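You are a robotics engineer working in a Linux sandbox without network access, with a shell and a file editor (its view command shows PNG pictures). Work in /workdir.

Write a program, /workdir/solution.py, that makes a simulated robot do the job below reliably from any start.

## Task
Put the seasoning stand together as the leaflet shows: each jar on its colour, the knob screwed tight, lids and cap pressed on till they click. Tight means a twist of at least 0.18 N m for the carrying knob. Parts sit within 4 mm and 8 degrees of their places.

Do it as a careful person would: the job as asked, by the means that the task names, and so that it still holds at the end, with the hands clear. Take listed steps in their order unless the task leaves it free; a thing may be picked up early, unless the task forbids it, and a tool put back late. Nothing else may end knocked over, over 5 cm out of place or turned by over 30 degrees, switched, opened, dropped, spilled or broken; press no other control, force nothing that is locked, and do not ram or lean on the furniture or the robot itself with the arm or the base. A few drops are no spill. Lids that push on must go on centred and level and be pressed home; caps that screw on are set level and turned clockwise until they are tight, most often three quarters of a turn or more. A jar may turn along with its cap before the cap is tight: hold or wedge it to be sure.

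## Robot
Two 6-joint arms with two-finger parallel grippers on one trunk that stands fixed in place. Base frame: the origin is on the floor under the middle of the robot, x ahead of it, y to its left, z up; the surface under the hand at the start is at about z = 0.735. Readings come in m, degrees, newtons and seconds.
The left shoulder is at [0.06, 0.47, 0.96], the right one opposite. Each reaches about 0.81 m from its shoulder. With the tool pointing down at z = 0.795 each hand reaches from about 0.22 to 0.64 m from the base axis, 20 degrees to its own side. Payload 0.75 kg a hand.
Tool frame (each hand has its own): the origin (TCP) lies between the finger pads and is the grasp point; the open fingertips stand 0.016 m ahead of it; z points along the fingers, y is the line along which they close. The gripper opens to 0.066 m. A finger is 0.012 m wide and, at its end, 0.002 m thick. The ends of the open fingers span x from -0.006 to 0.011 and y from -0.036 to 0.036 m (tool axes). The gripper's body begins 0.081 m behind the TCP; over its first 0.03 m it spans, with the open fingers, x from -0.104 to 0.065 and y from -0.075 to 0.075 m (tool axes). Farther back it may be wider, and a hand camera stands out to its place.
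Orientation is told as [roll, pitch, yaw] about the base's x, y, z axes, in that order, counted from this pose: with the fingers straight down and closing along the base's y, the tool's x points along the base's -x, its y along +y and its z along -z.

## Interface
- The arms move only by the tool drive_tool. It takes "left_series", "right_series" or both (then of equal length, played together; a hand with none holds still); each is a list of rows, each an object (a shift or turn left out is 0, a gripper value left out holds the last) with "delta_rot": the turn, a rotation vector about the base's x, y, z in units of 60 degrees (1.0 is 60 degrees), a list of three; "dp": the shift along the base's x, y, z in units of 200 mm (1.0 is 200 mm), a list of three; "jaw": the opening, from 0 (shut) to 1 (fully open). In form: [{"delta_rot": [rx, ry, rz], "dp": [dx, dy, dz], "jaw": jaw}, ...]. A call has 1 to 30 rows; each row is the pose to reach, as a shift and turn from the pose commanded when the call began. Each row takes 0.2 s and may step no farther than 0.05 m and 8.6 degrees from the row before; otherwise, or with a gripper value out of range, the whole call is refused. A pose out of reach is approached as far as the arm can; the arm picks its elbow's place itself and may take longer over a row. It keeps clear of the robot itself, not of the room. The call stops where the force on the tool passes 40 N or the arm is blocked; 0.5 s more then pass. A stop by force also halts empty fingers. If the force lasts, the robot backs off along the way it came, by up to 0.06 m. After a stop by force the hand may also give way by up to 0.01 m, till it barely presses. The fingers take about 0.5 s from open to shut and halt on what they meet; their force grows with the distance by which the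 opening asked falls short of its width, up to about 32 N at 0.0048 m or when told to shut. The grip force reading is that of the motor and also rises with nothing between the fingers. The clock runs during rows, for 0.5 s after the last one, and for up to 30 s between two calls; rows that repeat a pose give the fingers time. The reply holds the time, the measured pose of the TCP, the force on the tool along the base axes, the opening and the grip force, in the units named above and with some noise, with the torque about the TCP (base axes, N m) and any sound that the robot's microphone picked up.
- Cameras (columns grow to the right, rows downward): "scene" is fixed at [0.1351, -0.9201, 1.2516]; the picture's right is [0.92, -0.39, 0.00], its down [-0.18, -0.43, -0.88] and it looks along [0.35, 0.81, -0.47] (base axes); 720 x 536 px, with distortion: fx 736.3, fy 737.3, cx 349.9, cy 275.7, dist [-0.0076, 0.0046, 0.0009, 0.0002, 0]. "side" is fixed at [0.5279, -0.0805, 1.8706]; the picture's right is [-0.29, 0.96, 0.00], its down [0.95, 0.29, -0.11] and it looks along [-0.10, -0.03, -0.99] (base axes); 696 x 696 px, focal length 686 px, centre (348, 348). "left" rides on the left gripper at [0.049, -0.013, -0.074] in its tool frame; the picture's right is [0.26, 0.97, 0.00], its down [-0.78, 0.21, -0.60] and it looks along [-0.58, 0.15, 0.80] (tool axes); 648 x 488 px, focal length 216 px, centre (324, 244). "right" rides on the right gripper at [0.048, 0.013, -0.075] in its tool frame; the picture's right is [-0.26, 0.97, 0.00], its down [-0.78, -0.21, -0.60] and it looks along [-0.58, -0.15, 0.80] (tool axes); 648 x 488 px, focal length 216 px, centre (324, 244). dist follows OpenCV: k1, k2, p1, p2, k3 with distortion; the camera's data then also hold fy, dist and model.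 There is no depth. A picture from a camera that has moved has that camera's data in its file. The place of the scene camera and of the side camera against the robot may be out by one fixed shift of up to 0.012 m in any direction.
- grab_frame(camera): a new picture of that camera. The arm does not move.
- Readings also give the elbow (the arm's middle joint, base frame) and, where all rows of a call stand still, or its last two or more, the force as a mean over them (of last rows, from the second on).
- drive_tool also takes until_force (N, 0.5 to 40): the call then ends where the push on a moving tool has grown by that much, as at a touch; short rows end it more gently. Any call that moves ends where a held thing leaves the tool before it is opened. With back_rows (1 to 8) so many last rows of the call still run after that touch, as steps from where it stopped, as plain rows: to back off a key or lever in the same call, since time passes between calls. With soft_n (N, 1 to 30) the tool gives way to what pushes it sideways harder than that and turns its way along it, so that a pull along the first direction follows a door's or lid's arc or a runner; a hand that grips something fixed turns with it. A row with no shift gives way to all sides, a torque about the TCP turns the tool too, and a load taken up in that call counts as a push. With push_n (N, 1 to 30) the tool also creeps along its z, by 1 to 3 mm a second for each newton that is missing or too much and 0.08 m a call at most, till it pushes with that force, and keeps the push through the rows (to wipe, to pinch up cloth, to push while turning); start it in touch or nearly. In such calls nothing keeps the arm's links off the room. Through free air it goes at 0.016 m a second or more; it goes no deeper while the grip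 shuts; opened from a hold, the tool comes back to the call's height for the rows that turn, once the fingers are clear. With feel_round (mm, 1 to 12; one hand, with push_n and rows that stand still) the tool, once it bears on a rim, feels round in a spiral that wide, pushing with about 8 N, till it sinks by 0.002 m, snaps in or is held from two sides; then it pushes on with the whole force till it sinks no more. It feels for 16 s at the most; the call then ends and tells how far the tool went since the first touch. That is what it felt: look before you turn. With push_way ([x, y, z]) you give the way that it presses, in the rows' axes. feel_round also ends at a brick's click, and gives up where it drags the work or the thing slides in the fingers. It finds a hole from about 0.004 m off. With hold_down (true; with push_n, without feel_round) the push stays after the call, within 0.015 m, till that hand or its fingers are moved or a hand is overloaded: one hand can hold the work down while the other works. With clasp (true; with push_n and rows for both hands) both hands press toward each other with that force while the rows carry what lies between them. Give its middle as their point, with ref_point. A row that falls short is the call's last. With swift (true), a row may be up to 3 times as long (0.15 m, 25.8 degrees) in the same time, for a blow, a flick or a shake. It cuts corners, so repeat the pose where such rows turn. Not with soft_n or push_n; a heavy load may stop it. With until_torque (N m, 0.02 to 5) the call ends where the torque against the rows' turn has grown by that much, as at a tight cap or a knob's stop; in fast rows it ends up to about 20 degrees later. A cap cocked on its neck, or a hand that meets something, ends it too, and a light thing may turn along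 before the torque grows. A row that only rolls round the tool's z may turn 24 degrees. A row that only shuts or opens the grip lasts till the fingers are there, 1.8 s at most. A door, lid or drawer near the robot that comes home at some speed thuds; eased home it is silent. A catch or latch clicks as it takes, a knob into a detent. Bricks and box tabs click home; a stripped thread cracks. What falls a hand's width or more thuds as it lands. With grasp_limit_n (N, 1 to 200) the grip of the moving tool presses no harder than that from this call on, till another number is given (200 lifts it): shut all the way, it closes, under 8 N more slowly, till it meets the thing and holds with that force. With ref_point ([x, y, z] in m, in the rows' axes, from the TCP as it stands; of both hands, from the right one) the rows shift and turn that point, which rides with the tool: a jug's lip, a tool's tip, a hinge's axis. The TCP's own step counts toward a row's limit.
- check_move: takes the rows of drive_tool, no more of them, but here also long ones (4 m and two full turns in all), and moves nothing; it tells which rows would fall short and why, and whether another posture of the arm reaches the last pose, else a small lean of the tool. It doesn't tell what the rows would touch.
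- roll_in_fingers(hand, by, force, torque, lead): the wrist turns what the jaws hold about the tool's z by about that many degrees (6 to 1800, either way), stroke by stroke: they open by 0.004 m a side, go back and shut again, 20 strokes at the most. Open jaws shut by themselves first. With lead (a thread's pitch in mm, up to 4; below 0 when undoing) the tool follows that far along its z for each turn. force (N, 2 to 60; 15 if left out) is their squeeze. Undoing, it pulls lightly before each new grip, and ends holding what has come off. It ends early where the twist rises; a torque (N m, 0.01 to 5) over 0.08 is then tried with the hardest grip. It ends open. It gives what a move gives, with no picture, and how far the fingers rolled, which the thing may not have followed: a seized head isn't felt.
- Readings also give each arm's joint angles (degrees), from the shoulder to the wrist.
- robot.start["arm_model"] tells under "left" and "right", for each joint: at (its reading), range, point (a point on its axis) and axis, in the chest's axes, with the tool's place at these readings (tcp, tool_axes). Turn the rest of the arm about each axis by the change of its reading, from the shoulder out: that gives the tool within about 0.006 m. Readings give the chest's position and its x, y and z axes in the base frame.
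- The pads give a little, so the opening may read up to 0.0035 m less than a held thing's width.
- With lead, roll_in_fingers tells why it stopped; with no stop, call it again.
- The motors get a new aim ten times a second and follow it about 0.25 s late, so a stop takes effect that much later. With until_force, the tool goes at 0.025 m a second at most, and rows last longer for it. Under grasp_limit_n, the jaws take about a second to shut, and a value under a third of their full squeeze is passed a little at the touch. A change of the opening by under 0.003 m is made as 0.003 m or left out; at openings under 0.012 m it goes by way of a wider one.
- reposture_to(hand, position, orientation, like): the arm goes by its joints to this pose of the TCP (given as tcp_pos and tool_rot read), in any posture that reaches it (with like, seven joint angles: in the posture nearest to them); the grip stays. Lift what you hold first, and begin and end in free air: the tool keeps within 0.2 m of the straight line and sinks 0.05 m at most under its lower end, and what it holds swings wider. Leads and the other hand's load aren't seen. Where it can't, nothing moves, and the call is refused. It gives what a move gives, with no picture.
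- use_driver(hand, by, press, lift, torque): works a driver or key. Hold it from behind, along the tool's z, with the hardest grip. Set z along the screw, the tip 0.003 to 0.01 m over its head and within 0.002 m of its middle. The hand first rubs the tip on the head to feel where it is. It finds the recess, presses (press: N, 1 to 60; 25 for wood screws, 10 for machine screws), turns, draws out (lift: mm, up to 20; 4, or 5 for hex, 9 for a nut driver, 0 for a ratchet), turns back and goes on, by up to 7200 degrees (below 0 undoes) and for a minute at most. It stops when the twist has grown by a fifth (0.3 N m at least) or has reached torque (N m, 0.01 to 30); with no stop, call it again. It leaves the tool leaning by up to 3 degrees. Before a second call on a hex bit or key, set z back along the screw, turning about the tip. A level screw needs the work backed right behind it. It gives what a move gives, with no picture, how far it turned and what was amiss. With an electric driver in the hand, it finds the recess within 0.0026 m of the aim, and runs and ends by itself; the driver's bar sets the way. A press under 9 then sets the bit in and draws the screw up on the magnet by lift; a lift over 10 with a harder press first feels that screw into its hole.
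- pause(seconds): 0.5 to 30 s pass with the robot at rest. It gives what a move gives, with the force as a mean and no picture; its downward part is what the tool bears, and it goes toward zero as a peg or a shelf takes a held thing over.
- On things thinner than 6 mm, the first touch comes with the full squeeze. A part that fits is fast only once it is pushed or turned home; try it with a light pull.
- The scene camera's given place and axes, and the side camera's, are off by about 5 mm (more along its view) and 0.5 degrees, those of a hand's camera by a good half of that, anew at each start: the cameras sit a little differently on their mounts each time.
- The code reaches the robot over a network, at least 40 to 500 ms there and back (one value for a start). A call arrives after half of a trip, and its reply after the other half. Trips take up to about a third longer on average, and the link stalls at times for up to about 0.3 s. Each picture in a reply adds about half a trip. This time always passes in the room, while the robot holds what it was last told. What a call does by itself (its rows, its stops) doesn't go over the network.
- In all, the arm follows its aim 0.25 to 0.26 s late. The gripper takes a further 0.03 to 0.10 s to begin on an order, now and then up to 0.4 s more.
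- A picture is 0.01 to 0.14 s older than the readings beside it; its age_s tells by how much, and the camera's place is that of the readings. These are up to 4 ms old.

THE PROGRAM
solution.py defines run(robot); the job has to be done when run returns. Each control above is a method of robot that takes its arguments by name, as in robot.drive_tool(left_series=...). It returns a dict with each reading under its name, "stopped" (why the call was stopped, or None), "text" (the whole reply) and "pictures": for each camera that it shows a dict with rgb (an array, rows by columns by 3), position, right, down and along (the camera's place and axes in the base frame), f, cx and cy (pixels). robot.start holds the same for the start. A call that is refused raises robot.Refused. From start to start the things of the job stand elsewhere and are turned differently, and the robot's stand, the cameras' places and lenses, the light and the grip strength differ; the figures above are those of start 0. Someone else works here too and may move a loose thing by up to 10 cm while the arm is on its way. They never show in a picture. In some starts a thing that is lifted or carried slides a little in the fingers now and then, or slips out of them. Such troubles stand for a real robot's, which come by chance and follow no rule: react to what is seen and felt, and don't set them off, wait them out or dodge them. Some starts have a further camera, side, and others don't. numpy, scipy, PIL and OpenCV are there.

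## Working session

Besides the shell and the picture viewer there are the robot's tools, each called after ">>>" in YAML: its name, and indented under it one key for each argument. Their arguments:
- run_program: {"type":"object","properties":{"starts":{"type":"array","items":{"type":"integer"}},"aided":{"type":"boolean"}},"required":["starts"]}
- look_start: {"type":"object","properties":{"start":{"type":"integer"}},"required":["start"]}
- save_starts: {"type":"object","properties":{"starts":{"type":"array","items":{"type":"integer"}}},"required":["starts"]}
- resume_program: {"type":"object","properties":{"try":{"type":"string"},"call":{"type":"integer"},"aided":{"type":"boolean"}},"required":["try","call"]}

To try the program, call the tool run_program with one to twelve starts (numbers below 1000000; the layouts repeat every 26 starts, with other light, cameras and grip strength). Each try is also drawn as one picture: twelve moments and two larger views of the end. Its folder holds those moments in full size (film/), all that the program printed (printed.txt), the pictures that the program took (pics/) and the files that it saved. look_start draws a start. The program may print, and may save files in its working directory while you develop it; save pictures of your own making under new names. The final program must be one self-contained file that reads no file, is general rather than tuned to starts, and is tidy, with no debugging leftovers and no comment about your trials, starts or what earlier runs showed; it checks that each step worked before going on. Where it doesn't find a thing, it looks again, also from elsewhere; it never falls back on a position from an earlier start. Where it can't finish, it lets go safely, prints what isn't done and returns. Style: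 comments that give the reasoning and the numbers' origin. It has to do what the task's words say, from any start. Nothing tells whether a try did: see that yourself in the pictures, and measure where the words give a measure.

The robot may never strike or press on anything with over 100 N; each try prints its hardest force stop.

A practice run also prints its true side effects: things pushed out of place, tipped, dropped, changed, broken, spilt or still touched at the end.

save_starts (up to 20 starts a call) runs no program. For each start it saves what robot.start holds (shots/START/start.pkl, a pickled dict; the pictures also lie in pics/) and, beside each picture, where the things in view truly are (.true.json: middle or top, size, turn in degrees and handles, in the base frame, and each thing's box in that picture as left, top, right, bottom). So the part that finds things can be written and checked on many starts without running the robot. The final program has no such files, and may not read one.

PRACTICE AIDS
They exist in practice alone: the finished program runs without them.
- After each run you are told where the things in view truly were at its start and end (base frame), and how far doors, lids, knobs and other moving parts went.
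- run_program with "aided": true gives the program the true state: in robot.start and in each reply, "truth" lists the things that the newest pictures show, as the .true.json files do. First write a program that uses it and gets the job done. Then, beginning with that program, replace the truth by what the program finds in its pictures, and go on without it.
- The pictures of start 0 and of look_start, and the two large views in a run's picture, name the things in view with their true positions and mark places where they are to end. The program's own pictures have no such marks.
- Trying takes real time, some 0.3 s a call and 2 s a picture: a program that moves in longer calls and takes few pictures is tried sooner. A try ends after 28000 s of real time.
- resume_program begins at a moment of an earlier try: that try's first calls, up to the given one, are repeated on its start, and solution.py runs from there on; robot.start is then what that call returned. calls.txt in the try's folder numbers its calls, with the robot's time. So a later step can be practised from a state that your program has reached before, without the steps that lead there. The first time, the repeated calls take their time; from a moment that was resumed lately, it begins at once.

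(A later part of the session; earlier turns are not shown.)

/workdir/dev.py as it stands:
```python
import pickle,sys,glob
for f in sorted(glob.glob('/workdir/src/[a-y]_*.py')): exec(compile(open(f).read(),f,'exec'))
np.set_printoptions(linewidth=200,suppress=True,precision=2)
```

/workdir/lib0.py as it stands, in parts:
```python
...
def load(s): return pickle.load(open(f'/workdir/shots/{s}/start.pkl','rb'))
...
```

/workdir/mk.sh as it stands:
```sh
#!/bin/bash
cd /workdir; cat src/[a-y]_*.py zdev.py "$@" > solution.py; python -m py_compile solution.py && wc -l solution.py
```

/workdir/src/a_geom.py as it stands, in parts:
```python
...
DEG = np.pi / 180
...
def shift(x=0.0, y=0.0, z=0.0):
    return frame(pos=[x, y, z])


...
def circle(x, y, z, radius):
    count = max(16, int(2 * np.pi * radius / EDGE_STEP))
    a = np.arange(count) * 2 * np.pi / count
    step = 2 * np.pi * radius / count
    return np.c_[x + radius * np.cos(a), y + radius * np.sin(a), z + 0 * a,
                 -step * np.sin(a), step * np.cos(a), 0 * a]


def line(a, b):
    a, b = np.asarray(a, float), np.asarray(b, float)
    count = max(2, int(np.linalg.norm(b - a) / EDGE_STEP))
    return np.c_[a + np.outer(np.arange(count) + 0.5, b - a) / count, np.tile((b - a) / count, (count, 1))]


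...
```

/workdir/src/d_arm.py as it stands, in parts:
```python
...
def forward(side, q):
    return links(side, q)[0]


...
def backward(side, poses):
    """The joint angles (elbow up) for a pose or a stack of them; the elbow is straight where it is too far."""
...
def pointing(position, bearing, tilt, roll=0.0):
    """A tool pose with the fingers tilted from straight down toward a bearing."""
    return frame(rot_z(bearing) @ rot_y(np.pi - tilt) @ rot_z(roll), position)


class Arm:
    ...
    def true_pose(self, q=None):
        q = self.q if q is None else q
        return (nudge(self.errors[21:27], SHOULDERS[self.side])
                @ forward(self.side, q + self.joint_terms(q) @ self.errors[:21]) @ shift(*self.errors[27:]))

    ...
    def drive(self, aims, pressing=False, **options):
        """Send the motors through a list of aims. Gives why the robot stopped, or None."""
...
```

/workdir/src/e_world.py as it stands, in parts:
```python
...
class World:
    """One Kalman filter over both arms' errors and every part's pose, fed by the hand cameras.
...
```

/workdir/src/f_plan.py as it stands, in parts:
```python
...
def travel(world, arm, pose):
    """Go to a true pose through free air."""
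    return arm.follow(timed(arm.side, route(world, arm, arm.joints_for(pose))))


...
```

View /workdir/v/a.png

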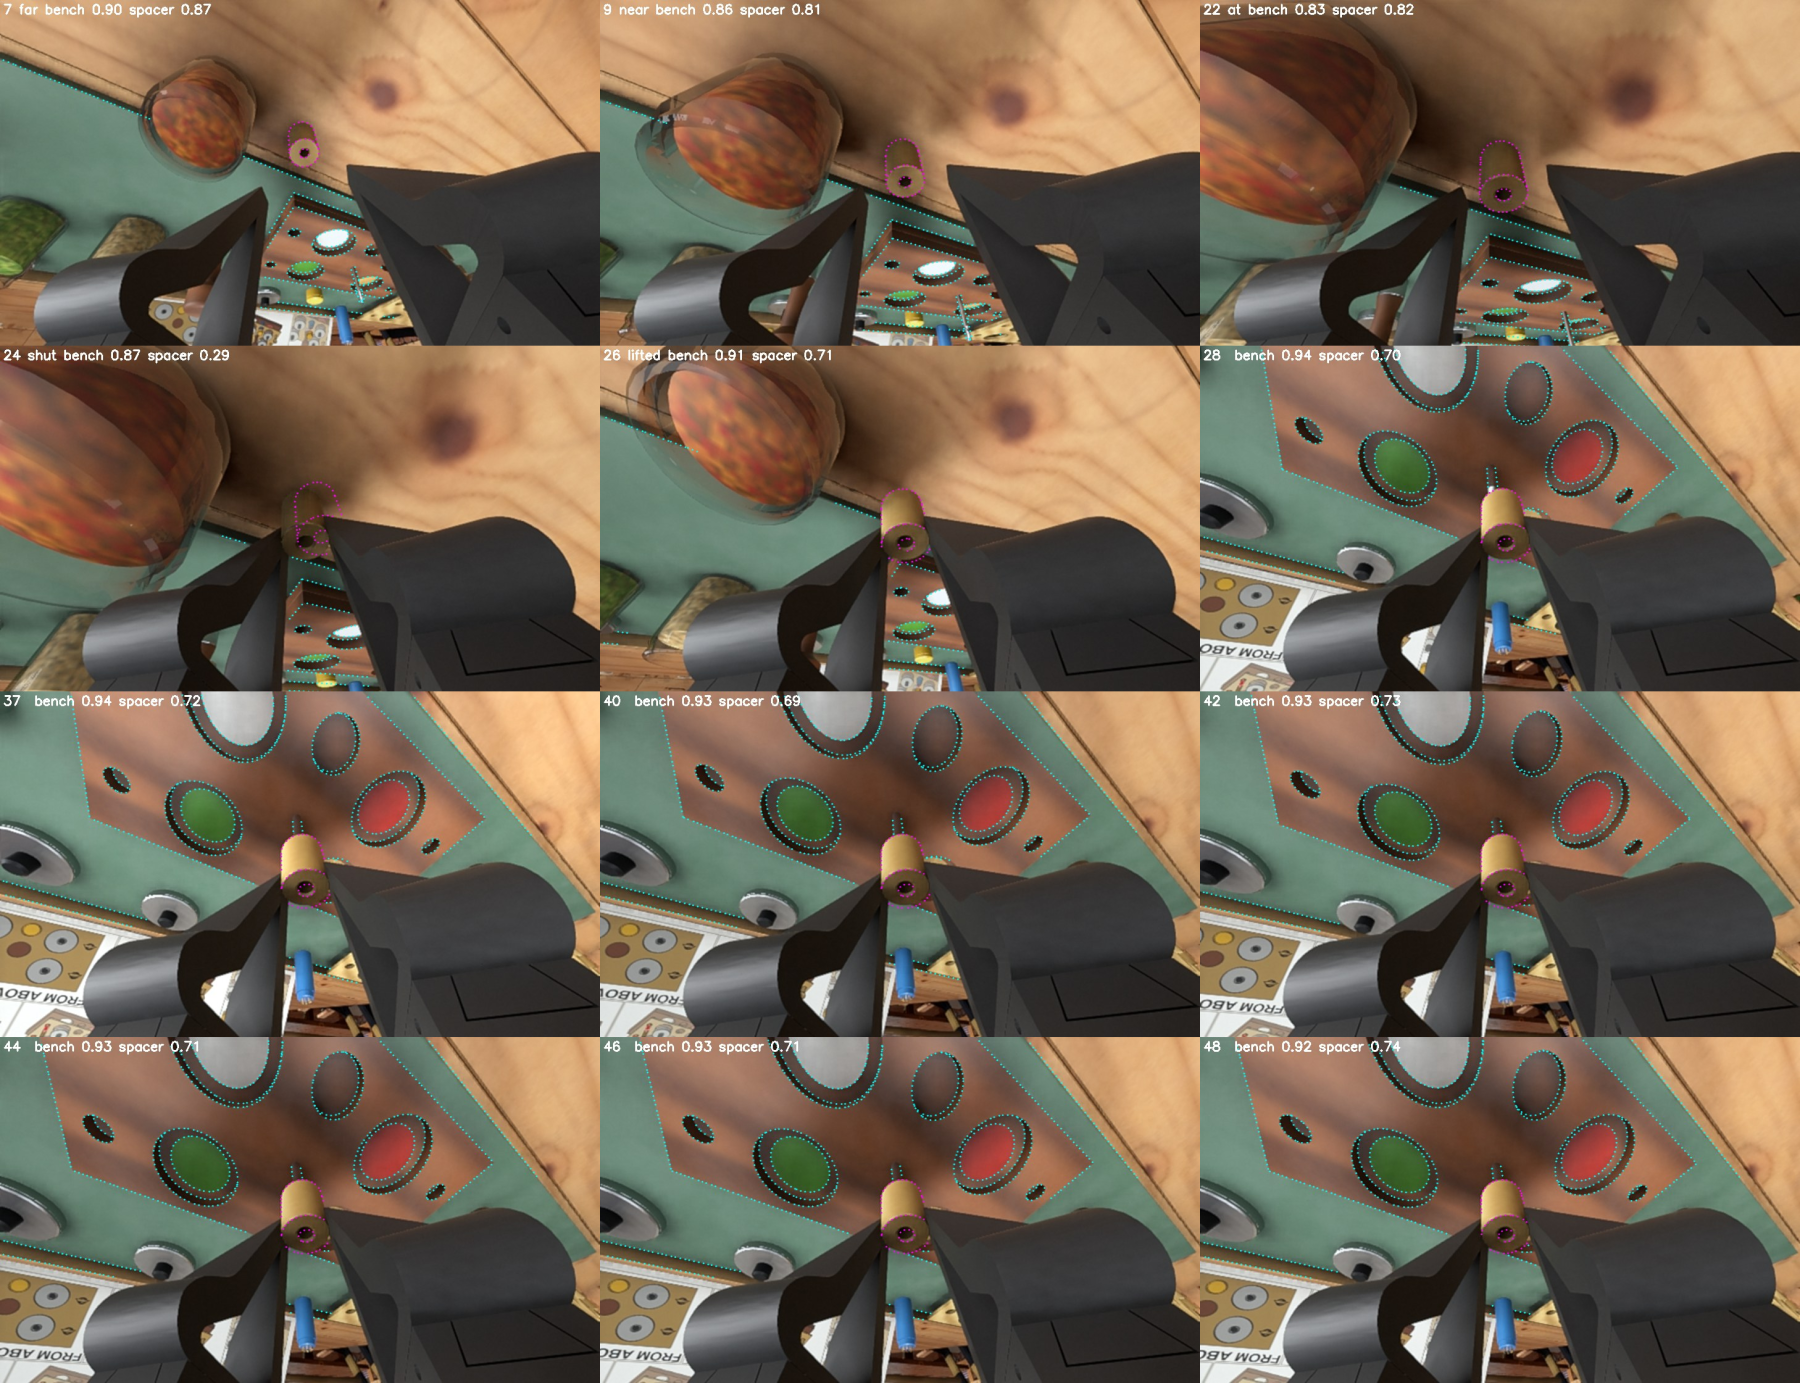

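```bash
cd /workdir && cat > x2.py <<'EOF'
def main(R):
    W=World(R); rng=np.random.default_rng(1); L=[]
    travel(W,W.left,pointing([0.3,0.45,1.0],0,0)); a=W.right
    for spot,b,t in (([0.47,-0.10,0.93],42,15),([0.40,-0.35,0.93],18,5)):
        travel(W,a,pointing(spot,b*DEG,t*DEG)); q0=a.q.copy(); T0=a.true_pose()
        for k in range(110):
            kind=rng.choice(['small','glide','hold'],p=[0.6,0.3,0.1]); aim0,qb=a.aim.copy(),a.q.copy(); hold=int(rng.choice([0,2]))
            if kind=='small':
                d=rng.normal(0,1,6)*np.array([0.4,0.8,0.5,0.5,0.5,0.7])*DEG*(rng.random(6)<0.6); d[:]=np.where(d!=0,d+0.3*(q0-a.aim)*np.array([1,0,0,1,0,1]),0); aims=[a.aim+d]
            elif kind=='glide':
                z=rng.uniform(-0.02,0.03); Tn=forward('right',a.aim); G=shift(0,0,z)@T0; n=int(abs(G[2,3]-Tn[2,3])/rng.choice([0.004,0.008]))+1
                aims=list(np.linspace(a.aim,backward('right',G)+rng.normal(0,0.15,6)*DEG,n+1)[1:])
            else: aims=[a.aim]
            a.drive(aims+[aims[-1]]*hold,pressing=True); L.append((kind,hold,len(aims),aim0,qb,a.aim.copy(),a.q.copy(),a.force))
    pickle.dump(L,open('L.pkl','wb'))
EOF
./mk.sh x2.py
```

```text
990 solution.py
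```

>>> run_program:
  starts: [1,8,20]
  aided: true

```text
start 1: the program ran to its end; ended at 289 s after 223 calls; force stops 0; side effects: none; picture: runs/009_start1/film.png
truly, at the start (base frame, m): bamboo spacer middle [0.362, -0.197, 0.75], turned -116.0 degrees; bamboo guard plate middle [0.595, 0.229, 0.763], turned -90.0 degrees; chilli jar middle [0.364, -0.262, 0.77], turned 75.0 degrees; sugar jar middle [0.443, -0.444, 0.78], turned -144.0 degrees; peanut jar middle [0.528, -0.311, 0.78], turned -90.0 degrees; pickle jar middle [0.543, -0.403, 0.78], turned -154.0 degrees; bamboo spoon middle [0.445, 0.319, 0.796], turned -90.0 degrees; bamboo spoon middle [0.445, 0.259, 0.796], turned -90.0 degrees; bamboo spoon middle [0.445, 0.199, 0.796], turned -90.0 degrees; bamboo spoon middle [0.445, 0.139, 0.796], turned -90.0 degrees; toothpick pot middle [0.66, 0.057, 0.78], turned -99.0 degrees; carrying knob middle [0.51, -0.231, 0.79], turned -90.0 degrees; jar lid middle [0.643, -0.126, 0.757], turned 10.0 degrees; jar lid middle [0.624, -0.234, 0.757], turned -157.0 degrees; jar lid middle [0.625, -0.311, 0.757], turned -90.0 degrees; jar lid middle [0.634, -0.454, 0.757], turned -115.0 degrees
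truly, at the end (base frame, m): bamboo spacer middle [0.362, -0.197, 0.75], turned -116.0 degrees; bamboo guard plate middle [0.595, 0.229, 0.763], turned -90.0 degrees; chilli jar middle [0.364, -0.262, 0.77], turned 75.0 degrees; sugar jar middle [0.443, -0.444, 0.78], turned -144.0 degrees; peanut jar middle [0.528, -0.311, 0.78], turned -90.0 degrees; pickle jar middle [0.543, -0.403, 0.78], turned -154.0 degrees; bamboo spoon middle [0.445, 0.319, 0.796], turned -90.0 degrees; bamboo spoon middle [0.445, 0.259, 0.796], turned -90.0 degrees; bamboo spoon middle [0.445, 0.199, 0.796], turned -90.0 degrees; bamboo spoon middle [0.445, 0.139, 0.796], turned -90.0 degrees; toothpick pot middle [0.66, 0.057, 0.78], turned -99.0 degrees; carrying knob middle [0.51, -0.231, 0.79], turned -90.0 degrees; jar lid middle [0.643, -0.126, 0.757], turned 10.0 degrees; jar lid middle [0.624, -0.234, 0.757], turned -157.0 degrees; jar lid middle [0.625, -0.311, 0.757], turned -90.0 degrees; jar lid middle [0.634, -0.454, 0.757], turned -115.0 degrees
calls 223 real 178 cpu 1

start 8: the program ran to its end; ended at 259 s after 223 calls; force stops 0; side effects: none; picture: runs/009_start8/film.png
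truly, at the start (base frame, m): bamboo spacer middle [0.448, -0.234, 0.76], turned -4.0 degrees; bamboo guard plate middle [0.595, 0.229, 0.763], turned -90.0 degrees; chilli jar middle [0.44, -0.311, 0.78], turned -90.0 degrees; sugar jar middle [0.425, -0.444, 0.78], turned 5.0 degrees; peanut jar middle [0.326, -0.224, 0.76], turned -96.0 degrees; pickle jar middle [0.523, -0.341, 0.78], turned -163.0 degrees; bamboo spoon middle [0.445, 0.319, 0.796], turned -90.0 degrees; bamboo spoon middle [0.445, 0.259, 0.796], turned -90.0 degrees; bamboo spoon middle [0.445, 0.199, 0.796], turned -90.0 degrees; bamboo spoon middle [0.445, 0.139, 0.796], turned -90.0 degrees; toothpick pot middle [0.643, 0.025, 0.78], turned -2.0 degrees; carrying knob middle [0.51, -0.231, 0.79], turned -90.0 degrees; jar lid middle [0.625, -0.131, 0.757], turned -90.0 degrees; jar lid middle [0.625, -0.221, 0.757], turned -90.0 degrees; jar lid middle [0.621, -0.334, 0.757], turned -3.0 degrees; jar lid middle [0.587, -0.448, 0.757], turned -81.0 degrees
truly, at the end (base frame, m): bamboo spacer middle [0.448, -0.234, 0.76], turned -4.0 degrees; bamboo guard plate middle [0.595, 0.229, 0.763], turned -90.0 degrees; chilli jar middle [0.44, -0.311, 0.78], turned -90.0 degrees; sugar jar middle [0.425, -0.444, 0.78], turned 5.0 degrees; peanut jar middle [0.326, -0.224, 0.76], turned -96.0 degrees; pickle jar middle [0.523, -0.341, 0.78], turned -163.0 degrees; bamboo spoon middle [0.445, 0.319, 0.796], turned -90.0 degrees; bamboo spoon middle [0.445, 0.259, 0.796], turned -90.0 degrees; bamboo spoon middle [0.445, 0.199, 0.796], turned -90.0 degrees; bamboo spoon middle [0.445, 0.139, 0.796], turned -90.0 degrees; toothpick pot middle [0.643, 0.025, 0.78], turned -2.0 degrees; carrying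 knob middle [0.51, -0.231, 0.79], turned -90.0 degrees; jar lid middle [0.625, -0.131, 0.757], turned -90.0 degrees; jar lid middle [0.625, -0.221, 0.757], turned -90.0 degrees; jar lid middle [0.621, -0.334, 0.757], turned -3.0 degrees; jar lid middle [0.587, -0.448, 0.757], turned -81.0 degrees
calls 223 real 165 cpu 1

start 20: the program ran to its end; ended at 330 s after 223 calls; force stops 0; side effects: none; picture: runs/009_start20/film.png
truly, at the start (base frame, m): bamboo spacer middle [0.363, -0.24, 0.75], turned -101.0 degrees; bamboo guard plate middle [0.595, 0.229, 0.763], turned -90.0 degrees; chilli jar middle [0.413, -0.311, 0.78], turned 106.0 degrees; sugar jar middle [0.434, -0.43, 0.78], turned 146.0 degrees; peanut jar middle [0.528, -0.311, 0.78], turned -90.0 degrees; pickle jar middle [0.528, -0.401, 0.78], turned -90.0 degrees; bamboo spoon middle [0.445, 0.319, 0.796], turned -90.0 degrees; bamboo spoon middle [0.445, 0.259, 0.796], turned -90.0 degrees; bamboo spoon middle [0.445, 0.199, 0.796], turned -90.0 degrees; bamboo spoon middle [0.445, 0.139, 0.796], turned -90.0 degrees; toothpick pot middle [0.596, 0.048, 0.78], turned -100.0 degrees; carrying knob middle [0.51, -0.231, 0.79], turned -90.0 degrees; jar lid middle [0.625, -0.131, 0.757], turned -90.0 degrees; jar lid middle [0.625, -0.221, 0.757], turned -90.0 degrees; jar lid middle [0.617, -0.328, 0.757], turned -165.0 degrees; jar lid middle [0.618, -0.446, 0.757], turned 128.0 degrees
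truly, at the end (base frame, m): bamboo spacer middle [0.363, -0.24, 0.75], turned -101.0 degrees; bamboo guard plate middle [0.595, 0.229, 0.763], turned -90.0 degrees; chilli jar middle [0.413, -0.311, 0.78], turned 106.0 degrees; sugar jar middle [0.434, -0.43, 0.78], turned 146.0 degrees; peanut jar middle [0.528, -0.311, 0.78], turned -90.0 degrees; pickle jar middle [0.528, -0.401, 0.78], turned -90.0 degrees; bamboo spoon middle [0.445, 0.319, 0.796], turned -90.0 degrees; bamboo spoon middle [0.445, 0.259, 0.796], turned -90.0 degrees; bamboo spoon middle [0.445, 0.199, 0.796], turned -90.0 degrees; bamboo spoon middle [0.445, 0.139, 0.796], turned -90.0 degrees; toothpick pot middle [0.596, 0.048, 0.78], turned -100.0 degrees; carrying knob middle [0.51, -0.231, 0.79], turned -90.0 degrees; jar lid middle [0.625, -0.131, 0.757], turned -90.0 degrees; jar lid middle [0.625, -0.221, 0.757], turned -90.0 degrees; jar lid middle [0.617, -0.328, 0.757], turned -165.0 degrees; jar lid middle [0.618, -0.446, 0.757], turned 128.0 degrees
calls 223 real 202 cpu 1
```

```bash
cd /workdir && export OMP_NUM_THREADS=1 OPENBLAS_NUM_THREADS=1 && cat > plot.py <<'EOF'
import cv2,numpy as np
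def scatter(sets,xr,yr,title='',size=(300,300),lines=False):
    im=np.full((size[1],size[0],3),255,np.uint8); f=lambda x,y:(int((x-xr[0])/(xr[1]-xr[0])*size[0]),int((yr[1]-y)/(yr[1]-yr[0])*size[1]))
    st=lambda r:10**np.floor(np.log10((r[1]-r[0])/2.5))
    for g in np.arange(np.ceil(xr[0]/st(xr)),xr[1]/st(xr))*st(xr): cv2.line(im,f(g,yr[0]),f(g,yr[1]),(120,)*3 if abs(g)<1e-9 else (220,)*3)
    for g in np.arange(np.ceil(yr[0]/st(yr)),yr[1]/st(yr))*st(yr): cv2.line(im,f(xr[0],g),f(xr[1],g),(120,)*3 if abs(g)<1e-9 else (220,)*3)
    for (X,Y),c in zip(sets,[(255,0,0),(0,0,255),(0,160,0),(0,0,0),(200,0,200),(0,160,200)]*9):
        P=[f(x,y) for x,y in zip(X,Y)]
        for p in P: cv2.circle(im,p,2,c,-1)
        if lines: cv2.polylines(im,[np.array(P)],False,c)
    cv2.putText(im,title+' grid %g,%g'%(st(xr),st(yr)),(4,14),0,0.45,(0,0,0)); cv2.rectangle(im,(0,0),(size[0]-1,size[1]-1),(0,0,0)); return im
EOF
cat > an6.py <<'EOF'
from dev import *
from plot import *
rows=[]
for s in (1,8,20):
    L=pickle.load(open(f'runs/009_start{s}/L.pkl','rb')); K=np.array([l[0] for l in L]); H=np.array([l[1] for l in L]); A0,Q0,A1,Q1=[np.array([l[i] for l in L])/DEG for i in (3,4,5,6)]
    off=np.vstack([np.tile(np.median((A1-Q1)[k:k+110],0),(110,1)) for k in (0,110)]); print(s,off[0],off[-1])
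    X=A1-off-Q0; Y=Q1-Q0; M=[(K=='small')&(H==0),(K=='small')&(H==2),K=='glide',K=='hold']
    rows.append(np.hstack([scatter([(X[m,j],(X-Y)[m,j]) for m in M],(-3,3),(-1.5,1.5),f'q{j+1} lag vs drive') for j in range(6)]))
    print(' hold move std',Y[K=='hold'].std(0))
cv2.imwrite('v/a.png',np.vstack(rows))
EOF
python an6.py
```

```text
1 [ 0.05  0.12  0.55 -0.21  0.22  0.42] [ 0.02  0.57 -0.22  0.02 -0.24 -0.1 ]
 hold move std [0.03 0.03 0.04 0.02 0.04 0.02]
8 [-0.16  0.02 -0.12 -0.1   0.24  0.69] [ 0.13  0.46 -0.54  0.06 -0.07  0.19]
 hold move std [0.02 0.04 0.05 0.02 0.06 0.03]
20 [-0.03 -0.15  0.01 -0.25  0.3   0.68] [ 0.11  0.29 -0.23 -0.02 -0.33  0.09]
 hold move std [0.02 0.02 0.04 0.02 0.05 0.02]
```

View /workdir/v/a.png

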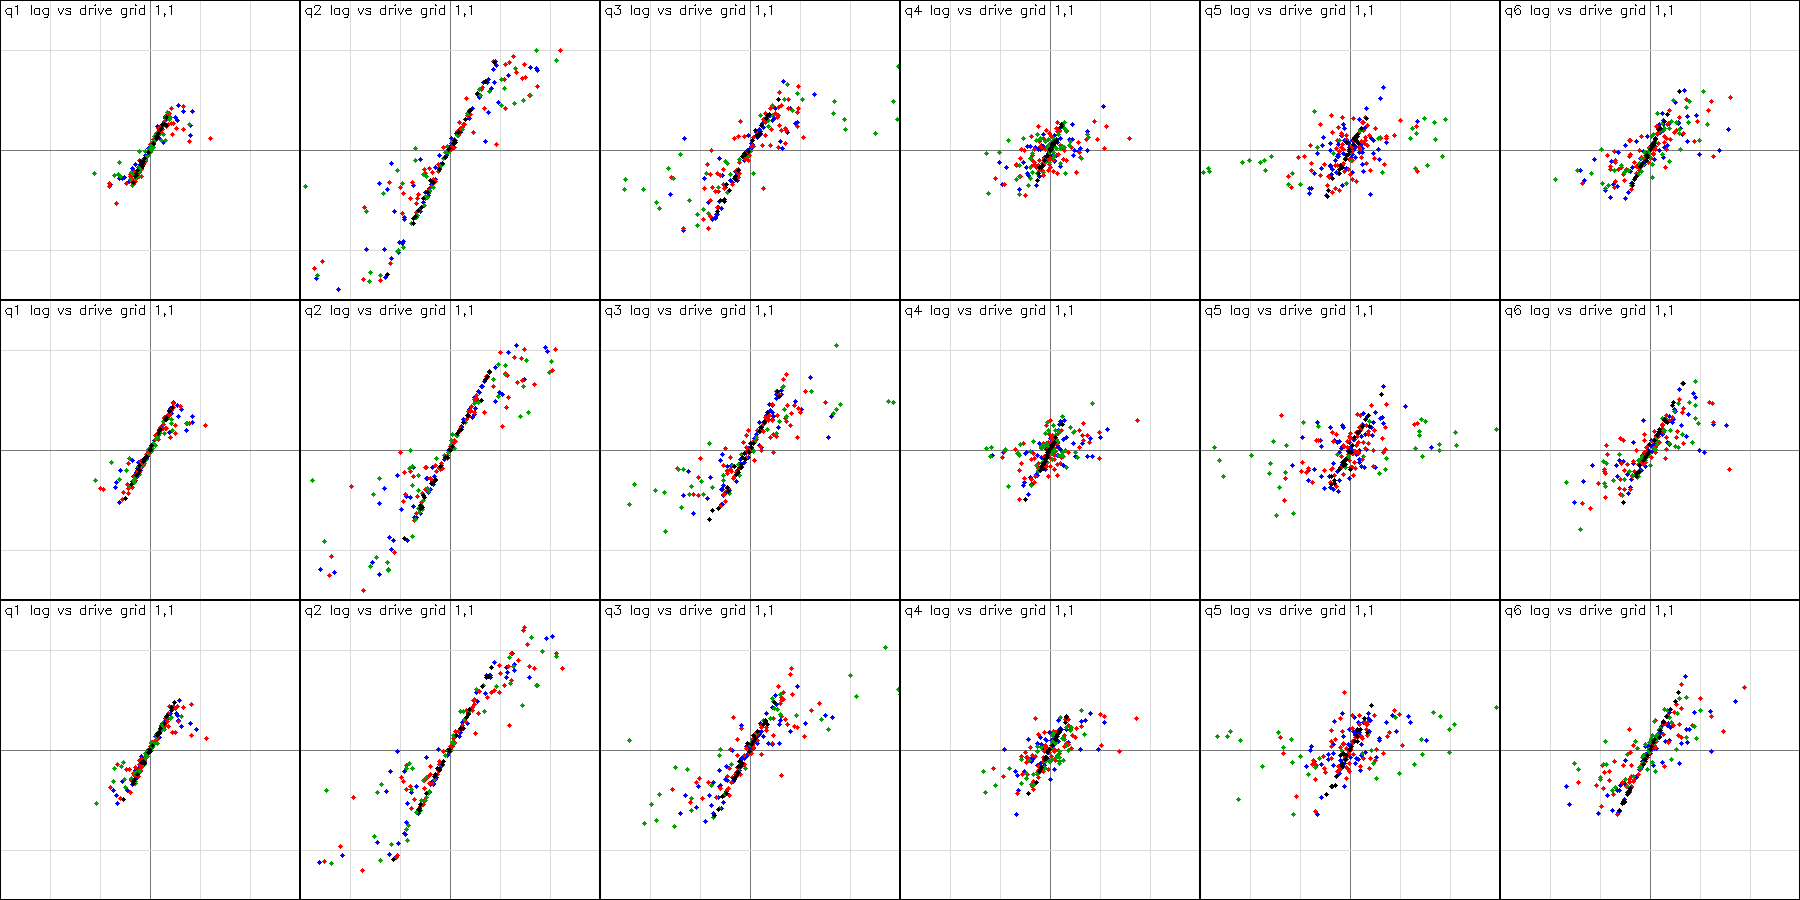

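```bash
cd /workdir && export OMP_NUM_THREADS=1 OPENBLAS_NUM_THREADS=1 && cat > an7.py <<'EOF'
from dev import *
from scipy.optimize import minimize
from scipy.stats import norm
RES=[]
for s in (1,8,20):
  L=pickle.load(open(f'runs/009_start{s}/L.pkl','rb'))
  for k in (0,110):
    U=[l for l in L[k+2:k+110] if l[0]!='hold']; A0,Q0,A1,Q1=[np.array([l[i] for l in U])/DEG for i in (3,4,5,6)]; out=[]; R=[]
    for j in range(6):
        X=(A1-Q0)[:,j]; Y=(Q1-Q0)[:,j]; mv=np.abs(Y)>0.12
        def nll(p):
            o,kk,st,sg=p; return -(norm.logpdf((X-o-kk*np.sign(Y)-Y)[mv],0,abs(sg)).sum()+np.log(1e-4+norm.cdf(st,(X-o)[~mv],abs(sg))-norm.cdf(-st,(X-o)[~mv],abs(sg))).sum()+np.log(1e-4+norm.cdf((np.sign(Y)*(X-o))[mv],st,abs(sg))).sum())
        p=minimize(nll,[np.median(X-Y),0.3,0.5,0.15],method='Nelder-Mead').x; out.append('%.2f/%.2f~%.2f'%tuple(p[1:])); R.append(np.where(mv,X-p[0]-p[1]*np.sign(Y)-Y,np.nan))
    print(s,k,Q0.mean(0).round(),' '.join(out)); RES.append(np.array(R).T)
R=np.vstack(RES); print(np.ma.corrcoef(np.ma.masked_invalid(R).T))
print([round(float(np.ma.corrcoef(np.ma.masked_invalid(np.c_[R[1:,j],R[:-1,j]]).T)[0,1]),2) for j in range(6)])
EOF
python an7.py
```

```text
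1 0 [42. 32. 71.  0. 63. -1.] 0.25/0.42~0.09 0.83/1.02~0.17 0.24/0.44~0.29 0.01/0.22~0.17 -0.00/0.18~0.22 0.15/0.33~0.20
1 110 [ 20.   0. 111.  -0.  62.   2.] 0.24/0.42~0.09 0.55/0.60~0.21 0.35/0.54~0.18 0.05/0.19~0.15 0.05/0.20~0.18 0.17/0.36~0.17
8 0 [42. 32. 71.  1. 63. -1.] 0.26/0.46~0.07 0.81/0.95~0.15 0.28/0.48~0.27 -0.03/0.25~0.18 0.08/0.26~0.25 0.21/0.40~0.21
8 110 [ 20.   0. 112.  -0.  62.   1.] 0.25/0.48~0.10 0.56/0.66~0.17 0.34/0.46~0.17 0.04/0.22~0.15 0.06/0.19~0.19 0.20/0.45~0.19
20 0 [42. 32. 71.  1. 63. -1.] 0.30/0.55~0.10 0.84/0.88~0.19 0.27/0.52~0.28 0.06/0.25~0.18 0.03/0.26~0.26 0.19/0.44~0.22
20 110 [ 20.   0. 112.  -0.  62.   2.] 0.28/0.47~0.11 0.60/0.64~0.14 0.37/0.52~0.16 0.10/0.25~0.16 0.04/0.19~0.18 0.20/0.42~0.24
[[1.0 0.0649649625445512 -0.15361065678202604 -0.42826228887049456 0.12350294969433544 0.5035975318616063]
 [0.0649649625445512 1.0000000000000002 -0.641990388806142 0.0324855530071164 0.5427170236148137 -0.021157821549489517]
 [-0.15361065678202604 -0.641990388806142 1.0 -0.07352186914468306 -0.8067511772392978 0.08988524236784072]
 [-0.42826228887049456 0.0324855530071164 -0.07352186914468306 1.0 -0.02540005420450851 -0.5758198278441496]
 [0.12350294969433544 0.5427170236148137 -0.8067511772392978 -0.02540005420450851 0.9999999999999999 -0.10646334462867012]
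 [0.5035975318616063 -0.021157821549489517 0.08988524236784072 -0.5758198278441496 -0.10646334462867012 0.9999999999999998]]
[0.03, 0.16, 0.15, 0.05, 0.08, 0.07]/workdir/an7.py:12: RuntimeWarning: invalid value encountered in log
  o,kk,st,sg=p; return -(norm.logpdf((X-o-kk*np.sign(Y)-Y)[mv],0,abs(sg)).sum()+np.log(1e-4+norm.cdf(st,(X-o)[~mv],abs(sg))-norm.cdf(-st,(X-o)[~mv],abs(sg))).sum()+np.log(1e-4+norm.cdf((np.sign(Y)*(X-o))[mv],st,abs(sg))).sum())
```

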